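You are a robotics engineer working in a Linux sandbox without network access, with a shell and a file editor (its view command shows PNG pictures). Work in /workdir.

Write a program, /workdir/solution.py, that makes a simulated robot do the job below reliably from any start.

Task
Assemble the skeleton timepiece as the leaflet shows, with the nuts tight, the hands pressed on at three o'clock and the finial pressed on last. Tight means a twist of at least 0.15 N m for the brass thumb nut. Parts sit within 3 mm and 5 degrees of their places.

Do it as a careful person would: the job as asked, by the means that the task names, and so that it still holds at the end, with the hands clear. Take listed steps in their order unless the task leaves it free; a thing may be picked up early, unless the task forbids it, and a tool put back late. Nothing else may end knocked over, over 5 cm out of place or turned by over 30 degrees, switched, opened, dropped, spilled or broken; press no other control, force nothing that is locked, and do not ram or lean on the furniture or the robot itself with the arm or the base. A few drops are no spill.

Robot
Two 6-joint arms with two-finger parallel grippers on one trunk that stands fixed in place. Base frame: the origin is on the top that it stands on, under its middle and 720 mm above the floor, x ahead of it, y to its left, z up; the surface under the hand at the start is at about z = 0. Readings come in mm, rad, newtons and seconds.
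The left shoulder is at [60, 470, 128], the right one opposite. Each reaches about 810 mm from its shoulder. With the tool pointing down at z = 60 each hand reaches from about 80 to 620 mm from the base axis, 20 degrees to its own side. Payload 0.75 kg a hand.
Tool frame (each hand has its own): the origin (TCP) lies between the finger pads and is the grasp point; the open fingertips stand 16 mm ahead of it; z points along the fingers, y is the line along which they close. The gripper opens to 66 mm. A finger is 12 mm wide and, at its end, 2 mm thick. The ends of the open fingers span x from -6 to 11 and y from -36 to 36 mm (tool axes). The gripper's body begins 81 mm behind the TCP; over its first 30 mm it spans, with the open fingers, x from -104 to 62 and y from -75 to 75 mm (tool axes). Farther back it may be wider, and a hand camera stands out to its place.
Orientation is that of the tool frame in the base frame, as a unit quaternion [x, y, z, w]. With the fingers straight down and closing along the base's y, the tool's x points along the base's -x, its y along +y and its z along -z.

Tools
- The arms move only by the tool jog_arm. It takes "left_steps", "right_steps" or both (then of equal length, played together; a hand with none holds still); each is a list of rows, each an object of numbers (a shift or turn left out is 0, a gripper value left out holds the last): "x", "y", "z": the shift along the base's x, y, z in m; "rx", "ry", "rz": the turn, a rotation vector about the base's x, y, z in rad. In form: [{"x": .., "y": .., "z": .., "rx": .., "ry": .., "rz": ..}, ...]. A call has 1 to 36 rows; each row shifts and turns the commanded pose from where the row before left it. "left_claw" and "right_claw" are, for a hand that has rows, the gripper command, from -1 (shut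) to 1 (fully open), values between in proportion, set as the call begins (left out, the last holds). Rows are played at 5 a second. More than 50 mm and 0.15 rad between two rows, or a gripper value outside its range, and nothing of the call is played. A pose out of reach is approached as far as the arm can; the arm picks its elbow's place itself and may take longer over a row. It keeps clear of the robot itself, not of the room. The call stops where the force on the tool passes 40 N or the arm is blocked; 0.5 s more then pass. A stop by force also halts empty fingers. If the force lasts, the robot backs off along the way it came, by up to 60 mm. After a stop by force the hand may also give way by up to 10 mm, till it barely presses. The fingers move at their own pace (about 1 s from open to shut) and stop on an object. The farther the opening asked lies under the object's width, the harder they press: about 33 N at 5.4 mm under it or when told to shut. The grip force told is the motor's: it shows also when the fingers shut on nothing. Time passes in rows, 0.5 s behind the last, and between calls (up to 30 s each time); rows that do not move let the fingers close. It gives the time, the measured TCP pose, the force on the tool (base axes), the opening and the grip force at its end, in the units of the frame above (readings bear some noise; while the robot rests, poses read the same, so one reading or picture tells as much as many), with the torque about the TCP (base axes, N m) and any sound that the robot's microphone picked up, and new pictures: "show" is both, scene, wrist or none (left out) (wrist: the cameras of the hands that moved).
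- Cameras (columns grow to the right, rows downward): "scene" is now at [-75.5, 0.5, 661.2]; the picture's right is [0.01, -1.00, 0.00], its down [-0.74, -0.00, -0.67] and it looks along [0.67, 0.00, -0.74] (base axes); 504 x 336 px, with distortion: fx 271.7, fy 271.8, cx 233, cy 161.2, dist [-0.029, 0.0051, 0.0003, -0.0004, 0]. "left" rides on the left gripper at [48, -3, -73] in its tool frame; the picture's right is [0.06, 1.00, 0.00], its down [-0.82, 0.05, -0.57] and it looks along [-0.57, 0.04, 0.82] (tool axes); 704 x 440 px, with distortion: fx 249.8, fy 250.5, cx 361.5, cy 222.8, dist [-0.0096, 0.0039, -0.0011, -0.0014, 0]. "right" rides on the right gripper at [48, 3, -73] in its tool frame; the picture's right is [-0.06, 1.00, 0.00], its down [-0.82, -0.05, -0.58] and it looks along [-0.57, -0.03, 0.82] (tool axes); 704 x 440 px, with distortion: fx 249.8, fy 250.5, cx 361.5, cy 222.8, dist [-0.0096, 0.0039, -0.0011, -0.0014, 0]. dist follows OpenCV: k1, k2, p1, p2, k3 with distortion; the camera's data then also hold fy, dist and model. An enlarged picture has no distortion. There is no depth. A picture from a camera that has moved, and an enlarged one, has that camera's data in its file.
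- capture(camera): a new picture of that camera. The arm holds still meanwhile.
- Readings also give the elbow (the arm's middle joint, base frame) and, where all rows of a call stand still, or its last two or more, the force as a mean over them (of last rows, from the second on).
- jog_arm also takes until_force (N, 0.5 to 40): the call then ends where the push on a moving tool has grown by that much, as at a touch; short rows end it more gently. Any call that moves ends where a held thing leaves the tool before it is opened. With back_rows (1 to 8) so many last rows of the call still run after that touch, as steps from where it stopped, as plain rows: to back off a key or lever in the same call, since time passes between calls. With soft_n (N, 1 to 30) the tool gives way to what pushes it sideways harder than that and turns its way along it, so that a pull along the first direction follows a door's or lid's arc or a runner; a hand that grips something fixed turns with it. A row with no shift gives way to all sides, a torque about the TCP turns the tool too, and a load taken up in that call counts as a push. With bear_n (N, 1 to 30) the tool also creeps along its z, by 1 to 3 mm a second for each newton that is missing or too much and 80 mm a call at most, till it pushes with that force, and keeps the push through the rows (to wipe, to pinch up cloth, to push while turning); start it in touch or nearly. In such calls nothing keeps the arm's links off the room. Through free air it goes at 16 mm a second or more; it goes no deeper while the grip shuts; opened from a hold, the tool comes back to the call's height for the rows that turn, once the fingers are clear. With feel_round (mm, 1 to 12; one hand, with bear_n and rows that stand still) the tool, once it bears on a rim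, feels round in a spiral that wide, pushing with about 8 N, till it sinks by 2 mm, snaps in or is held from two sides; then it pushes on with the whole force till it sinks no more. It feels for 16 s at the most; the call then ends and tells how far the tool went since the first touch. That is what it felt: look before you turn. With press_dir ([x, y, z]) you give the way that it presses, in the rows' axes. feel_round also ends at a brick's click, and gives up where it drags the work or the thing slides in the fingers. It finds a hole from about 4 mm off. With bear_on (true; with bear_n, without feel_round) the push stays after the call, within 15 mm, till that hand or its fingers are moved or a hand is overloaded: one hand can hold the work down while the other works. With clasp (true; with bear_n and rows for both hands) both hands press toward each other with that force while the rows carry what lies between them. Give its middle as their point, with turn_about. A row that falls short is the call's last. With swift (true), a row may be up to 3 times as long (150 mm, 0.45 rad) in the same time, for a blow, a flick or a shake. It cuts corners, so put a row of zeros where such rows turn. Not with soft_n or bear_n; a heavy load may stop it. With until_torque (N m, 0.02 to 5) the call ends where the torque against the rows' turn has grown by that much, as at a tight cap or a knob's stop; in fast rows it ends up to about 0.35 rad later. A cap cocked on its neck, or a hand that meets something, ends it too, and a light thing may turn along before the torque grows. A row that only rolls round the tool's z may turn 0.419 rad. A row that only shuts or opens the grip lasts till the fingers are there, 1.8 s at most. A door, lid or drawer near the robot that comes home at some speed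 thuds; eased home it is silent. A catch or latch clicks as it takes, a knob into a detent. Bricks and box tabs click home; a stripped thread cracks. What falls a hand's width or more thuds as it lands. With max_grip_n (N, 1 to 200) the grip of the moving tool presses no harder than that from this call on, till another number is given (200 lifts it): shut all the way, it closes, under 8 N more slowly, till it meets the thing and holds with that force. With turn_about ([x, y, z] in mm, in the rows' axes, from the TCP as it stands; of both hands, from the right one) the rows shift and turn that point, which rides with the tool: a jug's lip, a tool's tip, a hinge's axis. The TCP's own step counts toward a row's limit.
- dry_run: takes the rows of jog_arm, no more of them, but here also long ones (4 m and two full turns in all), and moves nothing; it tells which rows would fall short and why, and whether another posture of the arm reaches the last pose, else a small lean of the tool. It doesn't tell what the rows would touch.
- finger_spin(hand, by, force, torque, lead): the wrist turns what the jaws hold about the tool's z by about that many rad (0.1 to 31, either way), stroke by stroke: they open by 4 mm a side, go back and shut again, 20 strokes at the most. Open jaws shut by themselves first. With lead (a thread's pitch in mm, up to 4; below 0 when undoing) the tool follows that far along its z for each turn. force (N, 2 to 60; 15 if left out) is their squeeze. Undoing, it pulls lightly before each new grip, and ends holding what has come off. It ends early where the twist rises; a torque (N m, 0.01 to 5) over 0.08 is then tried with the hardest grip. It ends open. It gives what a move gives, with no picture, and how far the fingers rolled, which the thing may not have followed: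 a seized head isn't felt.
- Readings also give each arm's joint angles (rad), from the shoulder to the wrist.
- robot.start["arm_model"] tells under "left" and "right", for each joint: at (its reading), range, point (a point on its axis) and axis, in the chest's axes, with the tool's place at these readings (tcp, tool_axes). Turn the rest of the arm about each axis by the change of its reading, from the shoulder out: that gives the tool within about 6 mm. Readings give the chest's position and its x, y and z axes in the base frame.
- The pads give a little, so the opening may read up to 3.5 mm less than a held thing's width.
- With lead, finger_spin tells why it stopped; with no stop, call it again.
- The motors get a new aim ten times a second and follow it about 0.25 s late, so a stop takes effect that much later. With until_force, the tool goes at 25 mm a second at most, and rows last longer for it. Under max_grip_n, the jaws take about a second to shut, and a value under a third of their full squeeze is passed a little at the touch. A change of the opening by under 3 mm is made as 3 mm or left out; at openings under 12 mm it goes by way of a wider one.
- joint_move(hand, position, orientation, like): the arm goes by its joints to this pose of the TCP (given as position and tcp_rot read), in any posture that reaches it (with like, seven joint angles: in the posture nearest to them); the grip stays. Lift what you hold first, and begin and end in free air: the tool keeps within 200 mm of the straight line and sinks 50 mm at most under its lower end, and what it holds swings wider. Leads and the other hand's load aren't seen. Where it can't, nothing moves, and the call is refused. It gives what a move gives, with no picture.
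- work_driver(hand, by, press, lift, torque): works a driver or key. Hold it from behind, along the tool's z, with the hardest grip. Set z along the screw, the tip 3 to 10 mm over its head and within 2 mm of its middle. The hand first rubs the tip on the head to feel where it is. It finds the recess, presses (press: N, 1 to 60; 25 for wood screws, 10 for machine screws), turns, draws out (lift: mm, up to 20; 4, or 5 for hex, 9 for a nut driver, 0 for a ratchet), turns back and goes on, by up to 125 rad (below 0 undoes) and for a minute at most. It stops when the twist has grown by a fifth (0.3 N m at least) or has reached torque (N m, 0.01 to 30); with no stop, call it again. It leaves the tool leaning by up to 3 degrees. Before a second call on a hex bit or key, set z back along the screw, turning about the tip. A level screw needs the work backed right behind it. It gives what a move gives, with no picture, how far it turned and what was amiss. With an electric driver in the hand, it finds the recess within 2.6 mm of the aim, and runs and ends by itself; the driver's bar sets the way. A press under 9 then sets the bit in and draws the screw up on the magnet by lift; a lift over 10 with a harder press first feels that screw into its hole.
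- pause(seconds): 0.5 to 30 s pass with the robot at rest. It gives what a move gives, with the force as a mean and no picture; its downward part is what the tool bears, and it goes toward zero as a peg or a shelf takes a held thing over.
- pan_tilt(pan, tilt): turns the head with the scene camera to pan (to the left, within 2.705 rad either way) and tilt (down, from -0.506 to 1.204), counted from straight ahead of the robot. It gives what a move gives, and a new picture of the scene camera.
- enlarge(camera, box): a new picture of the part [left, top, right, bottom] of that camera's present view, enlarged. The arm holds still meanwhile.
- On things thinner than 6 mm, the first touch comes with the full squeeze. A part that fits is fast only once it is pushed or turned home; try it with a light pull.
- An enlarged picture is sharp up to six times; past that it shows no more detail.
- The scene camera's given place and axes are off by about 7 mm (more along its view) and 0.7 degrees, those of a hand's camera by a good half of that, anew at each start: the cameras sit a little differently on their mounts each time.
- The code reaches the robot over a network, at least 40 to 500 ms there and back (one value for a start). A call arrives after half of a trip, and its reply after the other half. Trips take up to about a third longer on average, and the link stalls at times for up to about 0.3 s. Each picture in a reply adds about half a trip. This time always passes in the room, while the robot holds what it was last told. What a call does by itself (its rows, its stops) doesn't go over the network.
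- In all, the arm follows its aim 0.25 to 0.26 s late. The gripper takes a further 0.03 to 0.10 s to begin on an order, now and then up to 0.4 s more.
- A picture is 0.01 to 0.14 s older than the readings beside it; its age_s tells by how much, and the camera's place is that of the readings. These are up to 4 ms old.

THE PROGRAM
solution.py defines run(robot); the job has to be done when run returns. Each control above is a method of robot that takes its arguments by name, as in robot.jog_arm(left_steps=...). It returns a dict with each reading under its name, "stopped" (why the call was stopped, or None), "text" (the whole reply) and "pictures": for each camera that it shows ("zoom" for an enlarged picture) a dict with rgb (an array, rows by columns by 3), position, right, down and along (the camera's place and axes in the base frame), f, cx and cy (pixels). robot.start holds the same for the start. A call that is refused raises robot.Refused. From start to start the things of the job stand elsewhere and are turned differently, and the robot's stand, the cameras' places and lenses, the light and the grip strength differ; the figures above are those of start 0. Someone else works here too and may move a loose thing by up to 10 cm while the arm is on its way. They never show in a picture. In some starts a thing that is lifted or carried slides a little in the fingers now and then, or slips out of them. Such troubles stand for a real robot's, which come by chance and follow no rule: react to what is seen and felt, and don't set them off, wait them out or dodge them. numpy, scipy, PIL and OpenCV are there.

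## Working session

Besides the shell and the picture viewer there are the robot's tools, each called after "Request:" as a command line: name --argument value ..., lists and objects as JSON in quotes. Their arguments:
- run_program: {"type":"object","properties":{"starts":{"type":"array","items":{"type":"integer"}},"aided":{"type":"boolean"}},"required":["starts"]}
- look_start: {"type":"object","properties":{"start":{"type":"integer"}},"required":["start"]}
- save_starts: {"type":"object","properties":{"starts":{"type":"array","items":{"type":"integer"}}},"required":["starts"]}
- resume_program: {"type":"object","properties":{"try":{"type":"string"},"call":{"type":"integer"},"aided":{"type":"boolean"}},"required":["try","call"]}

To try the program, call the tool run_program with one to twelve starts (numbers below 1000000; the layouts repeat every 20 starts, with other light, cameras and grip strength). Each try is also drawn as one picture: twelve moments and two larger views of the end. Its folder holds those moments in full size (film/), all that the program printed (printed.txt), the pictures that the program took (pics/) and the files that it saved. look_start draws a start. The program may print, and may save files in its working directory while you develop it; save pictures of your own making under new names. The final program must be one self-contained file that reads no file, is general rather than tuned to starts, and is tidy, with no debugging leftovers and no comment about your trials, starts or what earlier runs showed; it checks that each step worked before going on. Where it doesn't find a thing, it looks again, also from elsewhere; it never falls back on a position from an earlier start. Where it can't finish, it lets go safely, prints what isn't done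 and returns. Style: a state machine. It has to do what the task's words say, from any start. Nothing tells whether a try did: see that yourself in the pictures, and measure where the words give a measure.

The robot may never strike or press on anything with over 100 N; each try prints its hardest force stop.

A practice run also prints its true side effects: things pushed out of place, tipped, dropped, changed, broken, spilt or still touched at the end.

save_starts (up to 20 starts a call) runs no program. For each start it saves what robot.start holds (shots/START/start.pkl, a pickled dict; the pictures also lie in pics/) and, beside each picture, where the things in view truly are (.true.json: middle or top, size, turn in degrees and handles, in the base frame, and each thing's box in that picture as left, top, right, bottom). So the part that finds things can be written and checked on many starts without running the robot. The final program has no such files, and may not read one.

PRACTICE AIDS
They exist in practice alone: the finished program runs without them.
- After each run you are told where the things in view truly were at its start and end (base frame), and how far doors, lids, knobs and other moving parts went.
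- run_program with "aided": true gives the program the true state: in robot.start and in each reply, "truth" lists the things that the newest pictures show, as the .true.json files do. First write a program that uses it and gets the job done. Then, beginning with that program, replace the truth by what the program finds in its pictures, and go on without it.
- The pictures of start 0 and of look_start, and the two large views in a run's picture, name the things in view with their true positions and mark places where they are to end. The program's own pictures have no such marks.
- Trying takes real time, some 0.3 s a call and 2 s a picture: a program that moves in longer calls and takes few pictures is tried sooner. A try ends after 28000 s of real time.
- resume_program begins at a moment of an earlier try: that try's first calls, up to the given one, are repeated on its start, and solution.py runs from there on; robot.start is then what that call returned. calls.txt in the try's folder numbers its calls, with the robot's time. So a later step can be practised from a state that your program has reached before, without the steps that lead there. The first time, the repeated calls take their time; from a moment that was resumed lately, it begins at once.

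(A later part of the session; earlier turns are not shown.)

```bash
cd /workdir; diff -ru /tmp/src_050 src | head -300
```

```text
diff -ru /tmp/src_050/d_parts.py src/d_parts.py
--- /tmp/src_050/d_parts.py	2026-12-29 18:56:56.464582306 +0000
+++ src/d_parts.py	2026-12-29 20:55:01.248009004 +0000
@@ -93,6 +93,7 @@
             plainness=1.15, vividness=0.8)
 BRIDGE = Kind("bridge bar", [Slab(BRASS, 0, 8, rectangle(10, 124), 3)]
               + [Hole(DARK, 0, 8, r, at=(0, y)) for r, y in ((3.4, 112), (3.1, 32), (3.4, -112))], [(10, 0, 8)], keyed=True)
+REST = Kind("wooden rest", [Slab(BRASS, 0, 10, rectangle(21, 7))])
 NUT = Kind("brass thumb nut", [Round(BRASS, 0, 4, 7, bore=3.35, edges="bwi"), Round(None, 3.9, 4, 7, edges="t"),
                                Round(BRASS, 4, 13, 11, bore=3.35, edges=""), Round(BRASS, 12.9, 13, 11, bore=3.35, edges="i"),
                                Round(None, 4, 13, 11.5, bore=3.35, edges="tbw"),
diff -ru /tmp/src_050/e_search.py src/e_search.py
--- /tmp/src_050/e_search.py	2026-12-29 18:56:56.464799176 +0000
+++ src/e_search.py	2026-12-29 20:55:01.248489335 +0000
@@ -203,7 +203,7 @@
         return fit
     other = fit_round(picture, kind, fit.T, screens)
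     better = other.support > fit.support + 0.05 and other.support * other.count > 1.08 * fit.support * fit.count
-    return other if better else fit
+    return other if better and paleness(picture, kind, other.T, screens) < paleness(picture, kind, fit.T, screens) + 0.5 else fit
 
 
 def which_hand(picture, T, screens):
@@ -314,6 +314,19 @@
     return max(fit, refine(picture, NUT, fit.T, tilt=0.15), key=lambda fit: fit.support)
 
 
+def seek_fallen(picture, plate, screens):
+    """The pose of a nut that lies flat on the plate, or None. In shade it has the sheet's colour, so its edges alone count."""
+    prior, best = stiffness([0.01, 0.01, 0.1], [5, 5, 2]), (0.7 * NUT.plainness, None)
+    for x, y, tilt in product(range(-54, 55, 18), range(-117, 118, 18), (0, np.pi)):
+        T = plate @ pose([x, y, NUT.centre[2]]) @ turn(EX * tilt) @ pose(-NUT.centre)
+        if len(Outline(picture, NUT.solids, T, screens).uv) > 60:
+            fit = seek_edges(picture, NUT.solids, [T], NUT.centre, prior, 11, screens, 1, enough=0)
+            if fit.count > 100 and fit.support > best[0] and abs(fit.pivot[2] - PLATE_LEVEL - NUT.centre[2]) < 7:
+                best = fit.support, resting(NUT, T[:3, :3], picture.eye, fit.pivot, PLATE_LEVEL)
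+    trace('fallen', best[0], None if best[1] is None else best[1][:3, 2:].T)  #dev
+    return best[1]
+
+
 def seek_bridge(picture, mat, near, reach, others):
     """Looks for the bridge in a wide picture; gives its fit or None."""
     plan, T = Plan(picture, mat, near[:3, 3], reach + 140, 0.4), near
diff -ru /tmp/src_050/h_scene.py src/h_scene.py
--- /tmp/src_050/h_scene.py	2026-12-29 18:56:56.464536666 +0000
+++ src/h_scene.py	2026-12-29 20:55:01.248424685 +0000
@@ -14,15 +14,15 @@
 
 
 class Scene:
-    """What is known to be on the bench: the plate, the parts, the mat, and low or bulky clutter."""
+    """What is known to be on the bench: the plate, the parts, the bridge's rests, the mat, and low or bulky clutter."""
 
     def __init__(self):
         self.plate = Thing(PLATE, pose([400, 0, PLATE_LEVEL]))
-        self.parts, self.tried_grips = [], []
+        self.parts, self.rests, self.tried_grips = [], [], []
         self.maps, self.mat_back = None, 525
 
     def things(self, without=None):
-        return [thing for thing in [self.plate] + self.parts if thing is not without]
+        return [thing for thing in [self.plate] + self.parts + self.rests if thing is not without]
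 
     def screens(self, point, reach, without=None):
         return [(thing.kind.solids, thing.T) for thing in self.things(without)
@@ -38,8 +38,8 @@
             thing.T = shift @ thing.T
 
     def accounts_for(self, picture, point):
-        """Whether a known part is seen at a point."""
-        return any(picture.covers(apply(part.T, part.kind.corners), point, 4) for part in self.parts)
+        """Whether a known part, or a rest, is seen at a point."""
+        return any(picture.covers(apply(thing.T, thing.kind.corners), point, 4) for thing in self.parts + self.rests)
 
     def map_clutter(self, views):
         """Marks what no view shows as ground and no known thing accounts for."""
@@ -66,6 +66,12 @@
             cv2.fillConvexPoly(footprint, cv2.convexHull(self.cells(apply(part.T, part.kind.corners))), 1)
             self.maps[..., 1] = signed_distance((self.maps[..., 1] < 0) & ~grown(footprint, 7 * BENCH_DENSITY))
 
+    def add_bridge(self, T):
+        """Notes the bridge. At first it lies across two wooden rests, which look much like nuts on edge once it is gone."""
+        self.add(Thing(BRIDGE, T))
+        along = T[:3, 1] * np.sign(T[1, 1])
+        self.rests = self.rests or [Thing(REST, pose([*(T[:3, 3] + y * along)[:2], MAT], T[:3, :3])) for y in (-59, 70)]
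+
     @staticmethod
     def cells(X):
         cells = (np.clip(X[..., :2] - BENCH[:2], -BENCH_HALF, BENCH_HALF - 3) + BENCH_HALF) * BENCH_DENSITY
diff -ru /tmp/src_050/j_scout.py src/j_scout.py
--- /tmp/src_050/j_scout.py	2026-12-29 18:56:56.464620206 +0000
+++ src/j_scout.py	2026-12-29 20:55:01.247839874 +0000
@@ -178,7 +178,7 @@
                         fit = seek_bridge(picture, arm.mat, pose(point), 200, self.scene.things())
                         if fit and fit.support > 0.6:
                             closer = arm.picture(apply(fit.T, ring(55, 0, 8)))
-                            self.scene.add(Thing(BRIDGE, turn_bridge(closer, fit.T)))
+                            self.scene.add_bridge(turn_bridge(closer, fit.T))
                     spots += [(strength, picture, picture.on_level(picture.project(spot), 24)[0])
                               for spot, strength in bench_plan(picture, arm.mat).spots(self.scene.things(), 385)
                               if not only_new or self.scene.aside(spot[None])[1] > 4]
@@ -200,6 +200,9 @@
                 spots = islice(plan.spots([Thing(POSTS, plate)] + self.scene.parts, 385), 2)
                 spots = [(picture, picture.on_level(picture.project(spot), PLATE_LEVEL + 12)[0]) for spot, _ in spots]
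                 self.resolve(self.examine(spots, wanted, bearing), wanted, bearing)
+                T = seek_fallen(picture, plate, self.scene.screens(point, 300)) if NUT in self.missing(wanted) else None
+                if T is not None:
+                    self.accept(Thing(NUT, T))
 
     def find_perched(self, place):
         """Looks whether a nut that was lost near a stud has stayed on the bell or the bridge; tells whether it has."""
```

```bash
cd /workdir; nproc; for d in runs/049_* runs/050_*; do echo $d $(ls -l --time-style=+%H:%M -tr $d $d/pics | awk '{print $6}' | grep : | sort | sed -n '1p;$p' | tr '\n' ' ') $(tail -1 $d/calls.txt | cut -c1-60); done
```

```text
2
runs/049_start161 00:00 18:33 1205 1868.5 s jog_arm
runs/049_start164 00:00 18:25 1310 1874.3 s jog_arm
runs/049_start170 00:00 18:18 1521 2001.1 s jog_arm
runs/049_start172 00:00 18:38 1291 2132.9 s jog_arm
runs/049_start173 00:00 18:14 1167 1513.4 s jog_arm
runs/049_start176 00:00 18:47 1366 2065.3 s jog_arm
runs/049_start177 00:00 18:32 1303 1783.2 s jog_arm
runs/049_start178 00:00 18:23 1091 1716.0 s jog_arm
runs/050_start162 00:00 20:36 1245 1630.5 s jog_arm
runs/050_start165 00:00 20:49 1306 1806.5 s jog_arm
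runs/050_start168 00:00 20:45 1461 1926.2 s jog_arm
runs/050_start169 00:00 20:43 1317 1695.7 s jog_arm
runs/050_start171 00:00 20:35 1617 2138.6 s jog_arm
runs/050_start175 00:00 20:51 1322 2036.0 s jog_arm
runs/050_start179 00:00 20:51 1316 1936.6 s jog_arm
runs/050_start190 00:00 20:48 1347 1826.6 s jog_arm
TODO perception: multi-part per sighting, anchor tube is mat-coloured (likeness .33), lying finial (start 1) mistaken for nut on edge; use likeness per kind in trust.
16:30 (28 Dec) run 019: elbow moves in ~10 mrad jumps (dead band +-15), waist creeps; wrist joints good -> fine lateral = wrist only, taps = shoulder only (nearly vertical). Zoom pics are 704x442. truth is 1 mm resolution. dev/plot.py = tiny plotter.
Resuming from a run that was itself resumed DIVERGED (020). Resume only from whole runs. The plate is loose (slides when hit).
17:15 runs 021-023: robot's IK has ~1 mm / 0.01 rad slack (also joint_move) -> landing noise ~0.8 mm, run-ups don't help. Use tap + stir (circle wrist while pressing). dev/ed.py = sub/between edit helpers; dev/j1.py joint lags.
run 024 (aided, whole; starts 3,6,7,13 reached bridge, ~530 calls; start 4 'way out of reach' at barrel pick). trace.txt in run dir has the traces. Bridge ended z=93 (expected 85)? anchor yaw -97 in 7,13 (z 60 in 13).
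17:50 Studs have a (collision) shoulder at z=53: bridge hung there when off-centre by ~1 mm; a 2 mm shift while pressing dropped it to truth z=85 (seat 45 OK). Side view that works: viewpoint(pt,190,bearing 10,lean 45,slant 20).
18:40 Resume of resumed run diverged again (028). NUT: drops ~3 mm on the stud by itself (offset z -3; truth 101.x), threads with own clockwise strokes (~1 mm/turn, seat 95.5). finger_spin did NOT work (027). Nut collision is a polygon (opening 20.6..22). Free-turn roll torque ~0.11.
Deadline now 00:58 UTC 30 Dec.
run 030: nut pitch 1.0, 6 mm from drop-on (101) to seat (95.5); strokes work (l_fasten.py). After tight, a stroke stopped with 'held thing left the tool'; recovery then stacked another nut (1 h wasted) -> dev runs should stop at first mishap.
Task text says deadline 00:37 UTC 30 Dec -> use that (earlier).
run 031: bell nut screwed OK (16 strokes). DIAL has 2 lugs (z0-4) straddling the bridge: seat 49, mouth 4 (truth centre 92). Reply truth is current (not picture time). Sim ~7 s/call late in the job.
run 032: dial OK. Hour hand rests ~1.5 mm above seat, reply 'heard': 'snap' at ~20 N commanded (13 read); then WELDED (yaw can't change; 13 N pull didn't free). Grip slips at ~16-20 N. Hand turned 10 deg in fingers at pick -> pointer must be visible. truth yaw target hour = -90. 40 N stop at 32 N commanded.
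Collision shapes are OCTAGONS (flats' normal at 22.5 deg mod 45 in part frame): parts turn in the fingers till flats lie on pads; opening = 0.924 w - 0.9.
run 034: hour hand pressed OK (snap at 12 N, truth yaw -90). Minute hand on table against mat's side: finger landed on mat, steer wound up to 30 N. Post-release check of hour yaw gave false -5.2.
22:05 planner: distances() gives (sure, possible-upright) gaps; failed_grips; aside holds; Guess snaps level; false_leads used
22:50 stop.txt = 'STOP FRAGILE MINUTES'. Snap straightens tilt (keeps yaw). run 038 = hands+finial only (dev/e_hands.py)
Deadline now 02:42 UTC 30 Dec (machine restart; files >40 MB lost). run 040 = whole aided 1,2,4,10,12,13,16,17
```

```bash
cd /workdir; cat src/a_geometry.py src/b_shapes.py src/c_picture.py
```

```text
"""Assembles the skeleton timepiece with two arms and their hand cameras.

Lengths are in mm and angles in rad; a pose is a 4 x 4 matrix in the base frame.
The program is a state machine (class Job, at the end of the file).
"""
from contextlib import suppress
from enum import Enum, auto
from functools import cached_property, lru_cache
from itertools import islice, product

import cv2
import numpy as np
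from scipy.spatial.transform import Rotation

cv2.setNumThreads(1)
rad = np.radians
EX, EY, EZ = np.eye(3)


# ---------------------------------------------------------------- geometry

def unit(v):
    v = np.asarray(v, float)
    return v / np.maximum(np.linalg.norm(v, axis=-1, keepdims=True), 1e-12)


def cross(a, b):
    a, b = np.asarray(a, float), np.asarray(b, float)
    return a[..., [1, 2, 0]] * b[..., [2, 0, 1]] - a[..., [2, 0, 1]] * b[..., [1, 2, 0]]


def rot(v):
    return cv2.Rodrigues(np.asarray(v, float))[0]


def rotvec(R):
    return Rotation.from_matrix(R[:3, :3]).as_rotvec()


def pose(p=(0, 0, 0), R=None):
    T = np.eye(4)
    T[:3, 3] = p
    if R is not None:
        T[:3, :3] = R
    return T


def turn(v):
    return pose(R=rot(v))


def raised(T, height):
    return pose(EZ * height) @ T


def inv(T):
    return pose(-T[:3, :3].T @ T[:3, 3], T[:3, :3].T)


def apply(T, X):
    return np.asarray(X, float) @ T[:3, :3].T + T[:3, 3]


def placed(poses, X):
    return X @ np.swapaxes(poses[..., :3, :3], -1, -2) + poses[..., None, :3, 3]


def square_up(M):
    u, _, v = np.linalg.svd(np.asarray(M, float))
    return u @ v


def wrap(a):
    return (a + np.pi) % (2 * np.pi) - np.pi


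def angle(a, b):
    return float(np.arccos(np.clip(unit(a) @ unit(b), -1, 1)))


def heading(v):
    return float(np.arctan2(v[1], v[0]))


def moved(T, twist, pivot):
    """T turned about a pivot by twist[:3], then shifted by twist[3:]."""
    R = rot(twist[:3])
    return pose(R @ (T[:3, 3] - pivot) + pivot + twist[3:], R @ T[:3, :3])


def ring(r, z, n, phase=0.0):
    a = (np.arange(n) + phase) * 2 * np.pi / n
    return np.c_[r * np.cos(a), r * np.sin(a), np.full(n, float(z))]


# ------------------------------------------------------------------ shapes
# A shape is a list of solids. Each solid tells where its edges lie as seen from
# an eye (points and tangents), which points it hides, and how far points are from it.

BRASS, STEEL, DARK, GROUND = range(4)


def outside(aside, z, z0, z1):
    """Signed distance from a prism, given the distance from its outline."""
    beyond = np.maximum(z0 - z, z - z1)
    return np.hypot(np.maximum(aside, 0), np.maximum(beyond, 0)) + np.minimum(np.maximum(aside, beyond), 0)


class Round:
    """A cylinder or cone on the z axis through `at`, with or without a bore."""

    def __init__(self, colour, z0, z1, r0, r1=None, bore=0.0, edges="tbwi", at=(0, 0)):
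        self.colour, self.z0, self.z1, self.bore, self.use = colour, z0, z1, bore, edges
        self.r0, self.r1 = r0, r0 if r1 is None else r1
        self.at = np.array([at[0], at[1], 0.0])

    def edges(self, eye):
        """The edges named in `use`: top rim, bottom rim, wall outline, inner rims."""
        eye = eye - self.at
        circles = [(self.r1, self.z1)] * ("t" in self.use) + [(self.r0, self.z0)] * ("b" in self.use)
        if self.bore and "i" in self.use:
            circles += [(self.bore, self.z1 if eye[2] > self.z0 else self.z0)]
        found = []
        for r, z in circles:
            X = ring(r, z, int(np.clip(3 * r + 16, 16, 64)), 0.3)
            found.append((X + self.at, unit(cross(EZ, X))))
        slope = (self.r1 - self.r0) / (self.z1 - self.z0)
        cosine = (self.r0 + slope * (eye[2] - self.z0)) / max(np.hypot(eye[0], eye[1]), 1e-6)
        if "w" in self.use and abs(cosine) < 0.98:
            n = int(np.clip((self.z1 - self.z0) / 1.5, 2, 14))
            s = (np.arange(n)[:, None] + 0.5) / n
            for side in (-1, 1):
                a = heading(eye) + side * np.arccos(cosine)
                out = np.array([np.cos(a), np.sin(a), 0])
                A, B = out * self.r0 + EZ * self.z0, out * self.r1 + EZ * self.z1
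                found.append((A + s * (B - A) + self.at, np.tile(side * unit(B - A), (n, 1))))
        return found

    def hides(self, X, eye, margin):
        X, d = X - self.at, eye - X
        dz = np.where(np.abs(d[:, 2]) < 1e-6, 1e-6, d[:, 2])
        ta, tb = (self.z0 - margin - X[:, 2]) / dz, (self.z1 + margin - X[:, 2]) / dz
        lo, hi = np.maximum(np.minimum(ta, tb), 0), np.minimum(np.maximum(ta, tb), 1)
        slope = (self.r1 - self.r0) / (self.z1 - self.z0)
        r, dr = self.r0 + margin + slope * (X[:, 2] - self.z0), slope * dz
        a = d[:, 0] ** 2 + d[:, 1] ** 2 - dr ** 2
        b = X[:, 0] * d[:, 0] + X[:, 1] * d[:, 1] - r * dr
        t = np.stack([lo, hi, np.clip(-b / np.where(a > 1e-9, a, 1e-9), lo, hi)])
        rho = np.hypot(X[:, 0] + t * d[:, 0], X[:, 1] + t * d[:, 1])
        return (lo < hi) & (rho < r + t * dr).any(0) & (rho[:2].max(0) > self.bore - margin)

    def distance(self, X):
        z = X[..., 2]
        r = np.interp(z, [self.z0, self.z1], [self.r0, self.r1])
        return outside(np.hypot(X[..., 0] - self.at[0], X[..., 1] - self.at[1]) - r, z, self.z0, self.z1)

    def corners(self):
        return np.vstack([ring(self.r0, self.z0, 20), ring(self.r1, self.z1, 20)]) + self.at


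class Hole(Round):
    """A bore through another solid: its upper rim, and as much of its lower rim as shows through it."""

    def edges(self, eye):
        top, bottom = (ring(self.r0, z, 28, 0.3) for z in (self.z1, self.z0))
        tangents, eye = unit(cross(EZ, top)), eye - self.at
        bottom = bottom + (eye - bottom) * (self.z1 - self.z0) / max(eye[2] - self.z0, 1)
        shown = np.hypot(bottom[:, 0], bottom[:, 1]) < self.r0 - 0.3
        return [(top + self.at, tangents), (bottom[shown] + self.at, tangents[shown])]


class Slab:
    """A convex outline (counter-clockwise), drawn out from z0 to z1."""
    bore = 0.0

    def __init__(self, colour, z0, z1, outline, step=1.5):
        self.colour, self.z0, self.z1, self.step = colour, z0, z1, step
        self.outline = np.c_[np.array(outline, float), np.zeros(len(outline))]
        self.sides = np.roll(self.outline, -1, axis=0) - self.outline
        self.normals = unit(cross(self.sides, EZ))

    def edges(self, eye):
        found = []
        for A, side in zip(self.outline, self.sides):
            n = max(1, int(np.linalg.norm(side) / self.step))
            X = A + side * (np.arange(n)[:, None] + 0.5) / n
            found += [(X + EZ * z, np.tile(unit(side), (n, 1))) for z in (self.z0, self.z1)]
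        return found

    def hides(self, X, eye, margin):
        N = np.vstack([self.normals, EZ, -EZ])
        limit = np.r_[(self.normals * self.outline).sum(1), self.z1, -self.z0] + margin
        rate, room = (eye - X) @ N.T, limit - X @ N.T
        t = room / np.where(np.abs(rate) < 1e-9, 1e-9, rate)
        lo, hi = np.where(rate < -1e-9, t, 0).max(1), np.where(rate >= -1e-9, t, 1).min(1)
        return np.maximum(lo, 0) < np.minimum(hi, 1)

    def distance(self, X):
        aside = (X @ self.normals.T - (self.normals * self.outline).sum(1)).max(-1)
        return outside(aside, X[..., 2], self.z0, self.z1)

    def corners(self):
        return np.vstack([self.outline + EZ * self.z0, self.outline + EZ * self.z1])


class Lines:
    """Straight edges, each given by its two ends and a count of points. They hide nothing."""
    colour = DARK

    def __init__(self, lines):
        self.found = [(np.linspace(A, B, n), np.tile(unit(np.subtract(B, A)), (n, 1))) for A, B, n in lines]

    def edges(self, eye):
        return self.found

    def hides(self, X, eye, margin):
        return np.zeros(len(X), bool)


class Mounted:
    """A part at pose T, as a solid of the plate's shape. It has some play there, so few of its edges are used."""
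    colour = None

    def __init__(self, solids, T):
        self.solids, self.T = solids, T

    def edges(self, eye):
        found = [edge for solid in self.solids if solid.colour is not None for edge in solid.edges(apply(inv(self.T), eye))]
        return [(apply(self.T, X[::3]), tangents[::3] @ self.T[:3, :3].T) for X, tangents in found]

    def hides(self, X, eye, margin):
        return hidden(self.solids, self.T, X, eye, margin)


def rectangle(half_x, half_y):
    return [(half_x, -half_y), (half_x, half_y), (-half_x, half_y), (-half_x, -half_y)]


def hidden(solids, T, X, eye, margin):
    """Which of the points X (base frame) the solids at pose T hide from the eye."""
    back = inv(T)
    X, eye = apply(back, X), apply(back, eye)
    mask = np.zeros(len(X), bool)
    for solid in solids:
        mask |= solid.hides(X, eye, margin)
    return mask


def visible_edges(solids, T, eye):
    """Edge points and tangents of a shape, in its own frame, that the eye can see, and which are firm.

    The edges of a solid with no colour, such as a ring of teeth, show only in places.
    """
    local = apply(inv(T), eye)
    found = [(X, tangents, np.full(len(X), solid.colour is not None)) for solid in solids for X, tangents in solid.edges(local)]
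    X, tangents, firm = (np.concatenate(column) for column in zip(*found))
    seen = ~hidden(solids, np.eye(4), X, local, -0.06)
    return X[seen], tangents[seen], firm[seen]


# ---------------------------------------------------------------- pictures

class Picture:
    """A picture with its lens and the best known pose of its camera."""

    def __init__(self, data, camera):
        self.rgb = np.asarray(data["rgb"])
        self.camera = camera
        self.f = np.array([data["f"], data.get("fy", data["f"])], float)
        self.centre = np.array([data["cx"], data["cy"]], float)
        self.dist = data.get("dist")
        self.size = np.array(self.rgb.shape[1::-1])
        self.blocked = np.zeros(self.rgb.shape[:2], np.uint8)
        self.slopes = {}

    @cached_property
    def tone(self):
        return cv2.GaussianBlur(np.sqrt(self.rgb.astype(np.float32) + 12) * 20, (0, 0), 0.9)

    @property
    def eye(self):
        return self.camera[:3, 3]

    def project(self, X):
        X = (np.asarray(X, float) - self.eye) @ self.camera[:3, :3]
        depth = np.maximum(X[..., 2], 1.0)
        x, y = X[..., 0] / depth, X[..., 1] / depth
        if self.dist is not None:
            k1, k2, p1, p2 = self.dist[:4]
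            r = np.minimum(x * x + y * y, 4.0)
            k = 1 + k1 * r + k2 * r * r
            x, y = x * k + 2 * p1 * x * y + p2 * (r + 2 * x * x), y * k + p1 * (r + 2 * y * y) + 2 * p2 * x * y
        return np.stack([x, y], -1) * self.f + self.centre

    def rays(self, uv):
        xy = (np.atleast_2d(uv).astype(float) - self.centre) / self.f
        if self.dist is not None:
            xy = cv2.undistortPoints(xy[:, None], np.eye(3), np.array(self.dist, float))[:, 0]
        return unit(np.c_[xy, np.ones(len(xy))] @ self.camera[:3, :3].T)

    def on_level(self, uv, z):
        rays = self.rays(uv)
        return self.eye + rays * ((z - self.eye[2]) / np.minimum(rays[:, 2], -0.05))[:, None]

    def scale(self, point):
        """Pixels per mm at a point."""
        return self.f[0] / max((point - self.eye) @ self.camera[:3, 2], 10.0)

    def shows(self, uv, border=3):
        inside = ((uv > border) & (uv < self.size - 1 - border)).all(-1)
        index = np.clip(np.round(uv), 0, self.size - 1).astype(int)
        return inside & (self.blocked[index[..., 1], index[..., 0]] == 0)

    def covers(self, corners, point, margin):
        """Whether a point is seen within so many mm of a convex body."""
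        hull = cv2.convexHull(self.project(corners).astype(np.float32))
        return cv2.pointPolygonTest(hull, tuple(self.project(point)), True) > -margin * self.scale(point)

    def block(self, corners):
        """Leaves out the part of the picture that a convex body covers."""
        hull = cv2.convexHull(np.clip(self.project(corners), -2e4, 2e4).astype(np.int32))
        cv2.fillConvexPoly(self.blocked, hull, 1)

    def sample(self, image, uv):
        uv = uv.astype(np.float32)
        return cv2.remap(image, uv[..., 0], uv[..., 1], cv2.INTER_LINEAR, borderMode=cv2.BORDER_REPLICATE)

    def slope(self, step):
        """Edge directions (as doubled angles, saturating with contrast) at 1 / step of the size."""
        if step not in self.slopes:
            small = cv2.GaussianBlur(self.tone, (0, 0), 0.6 * step)[::step, ::step]
            gx, gy = (cv2.Sobel(small, cv2.CV_32F, i, 1 - i, scale=0.125) for i in (1, 0))
            c, s = (gx * gx - gy * gy).sum(2), 2 * (gx * gy).sum(2)
            power = np.hypot(c, s) + 1e-6
            gain = (self.blocked[::step, ::step] == 0) / (np.sqrt(power) * (np.sqrt(power) + 5))
            self.slopes[step] = np.dstack([c * gain, s * gain]).astype(np.float32)
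        return self.slopes[step]

    def nearest_edges(self, uv, normals, reach):
        """For each point, the offset along its normal to the likeliest edge, and that edge's strength."""
        k = np.arange(-reach - 1.5, reach + 1.51, 0.5)
        line = uv[:, None] + k[None, :, None] * normals[:, None]
        side = 1.2 * normals[:, None, ::-1] * [-1, 1]
        before, middle, after = (self.sample(self.tone, line + o * side) for o in (-1, 0, 1))
        profile = (before + middle + after) / 3
        g = np.linalg.norm(profile[:, 2:] - profile[:, :-2], axis=2)
        askew = np.linalg.norm(after - before, axis=2)[:, 2:-2] / 2.4
        k, inner = k[2:-2], g[:, 1:-1]
        peak = (inner >= g[:, :-2]) & (inner >= g[:, 2:]) & (askew < 0.8 * inner)
        merit = np.where(peak, inner / (inner + 12) * np.exp(-0.5 * (k / (0.7 * reach)) ** 2), 0)
        i, j = np.arange(len(uv)), merit.argmax(1)
        a, b, c = g[i, j], g[i, j + 1], g[i, j + 2]
        offset = k[j] + np.clip(0.25 * (a - c) / np.minimum(a - 2 * b + c, -1e-6), -0.3, 0.3)
        return offset, np.where(merit[i, j] > 0, b, 0)


class Outline:
    """The edges that a shape at pose T should show in one picture."""

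    def __init__(self, picture, solids, T, screens=()):
        X, tangents, firm = visible_edges(solids, T, picture.eye)
        X, tangents = apply(T, X), tangents @ T[:3, :3].T
        uv = picture.project(X)
        seen = picture.shows(uv)
        for other, where in screens:
            seen[seen] = ~hidden(other, where, X[seen], picture.eye, 0.8)
        self.X, self.uv, self.firm = X[seen], uv[seen], firm[seen]
        along = unit(picture.project(self.X + 0.05 * tangents[seen]) - self.uv)
        self.normals = along[:, ::-1] * [-1, 1]
        self.picture = picture

    def best_shift(self, reach, step):
        """The shift in pixels, within reach, that lays the outline on edges, and how well it does."""
        if len(self.uv) < 8:
            return np.zeros(2), -1.0
        field = self.picture.slope(step)
        n = int(np.ceil(reach / step))
        field = cv2.copyMakeBorder(field, n + 1, n + 1, n + 1, n + 1, cv2.BORDER_CONSTANT)
        doubled = np.c_[self.normals[:, 0] ** 2 - self.normals[:, 1] ** 2, 2 * self.normals.prod(1)].astype(np.float32)
        total = np.zeros((2 * n + 1, 2 * n + 1), np.float32)
        for (u, v), d in zip(np.round(self.uv / step).astype(int) + 1, doubled):
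            total += field[v:v + 2 * n + 1, u:u + 2 * n + 1] @ d
        v, u = np.unravel_index(total.argmax(), total.shape)
        return (np.array([u, v]) - n) * float(step), float(total[v, u]) / (len(self.uv) + 10)

    def measure(self, reach, pivot):
        """Offsets to the picture's edges (pixels), their weights, and their rates under a twist."""
        picture = self.picture
        if len(self.uv) == 0:
            return np.zeros(0), np.zeros(0), np.zeros((0, 6))
        offset, strength = picture.nearest_edges(self.uv, self.normals, reach)
        weight = np.where(strength > 2.5, strength / (strength + 6), 0)
        rate = np.stack([((picture.project(self.X + 0.01 * e) - self.uv) * self.normals).sum(1) * 100
                         for e in (EX, EY, EZ)], 1)
        return offset, weight, np.c_[cross(self.X - pivot, rate), rate]


class Fit:
    """A shape's pose as fitted to edges, the share of its outline that met one, and its information matrix."""

    def __init__(self, T, support, information, pivot, count):
        self.T, self.support, self.information, self.pivot, self.count = T, support, information, pivot, count


def stiffness(turns, shifts, axes=np.eye(3)):
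    """The information matrix of a prior with these deviations about and along the given axes."""
    frame = np.kron(np.eye(2), axes)
    return frame @ np.diag(1 / np.r_[np.ones(3) * turns, np.ones(3) * shifts] ** 2) @ frame.T


def fit_edges(pictures, solids, T, centre, prior, reaches, screens=(), expected=None):
    """Refines the pose T of a shape so that its edges lie on those in the pictures.

    `centre` is the point of the shape that it turns about, `prior` holds it near the
    pose `expected`, and `reaches` lists how far edges are sought in each round (pixels).
    """
    expected = T if expected is None else expected
    for reach in reaches:
        pivot = apply(T, centre)
        outlines = [Outline(picture, solids, T, screens) for picture in pictures]
        offset, weight, J = (np.concatenate(m) for m in zip(*[outline.measure(reach, pivot) for outline in outlines]))
        error = np.r_[rotvec(T[:3, :3] @ expected[:3, :3].T), pivot - apply(expected, centre)]
        twist = np.zeros(6)
        for spread in (max(reach / 2, 0.8), max(reach / 4, 0.6), max(reach / 6, 0.5)):
            w = weight / (1 + ((J @ twist - offset) / spread) ** 2) ** 2 / (1 + spread ** 2)
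            information = J.T @ (J * w[:, None])
            twist = np.linalg.solve(information + prior, J.T @ (w * offset) - prior @ error)
        T = moved(T, twist, pivot)
    met = (weight > 0) * np.exp(-0.5 * (J @ twist - offset) ** 2)
    due = np.where(np.concatenate([outline.firm for outline in outlines]), 1, 0.35)
    return Fit(T, float(met @ due / (due @ due + 5)), information, apply(T, centre), len(offset))


def seek_edges(picture, solids, guesses, centre, prior, reach, screens=(), keep=3, expected=None, enough=0.7):
    """Slides each guessed pose across the view by up to `reach` mm, and refines the best few.

    A fit with less than `enough` support is tried again a little nearer and farther.
    """
    scale = picture.scale(apply(guesses[0], centre))
    step = int(np.clip(round(0.35 * scale), 1, 4))
    ranked = []
    for T in guesses:
        shift, merit = Outline(picture, solids, T, screens).best_shift(reach * scale, step)
        point = apply(T, centre)
        ray = picture.rays(picture.project(point) + shift)[0]
        ranked.append((merit, pose(picture.eye + ray * np.linalg.norm(point - picture.eye) - point) @ T))
    ranked.sort(key=lambda item: -item[0])
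    reaches = (2 + 1.5 * step, 2 + step, 3, 2, 2)
    fits = [fit_edges([picture], solids, T, centre, prior, reaches, screens, expected) for _, T in ranked[:keep]]
    best = max(fits, key=lambda fit: fit.support)
    if best.support >= enough:
        return best
    guesses = [pose((best.pivot - picture.eye) * share) @ best.T for share in (-0.036, -0.024, -0.012, 0.012, 0.024, 0.036)]
    other = seek_edges(picture, solids, guesses, centre, prior, 1.5, screens, 3, expected, 0)
    return other if other.support > best.support + 0.05 else best
```

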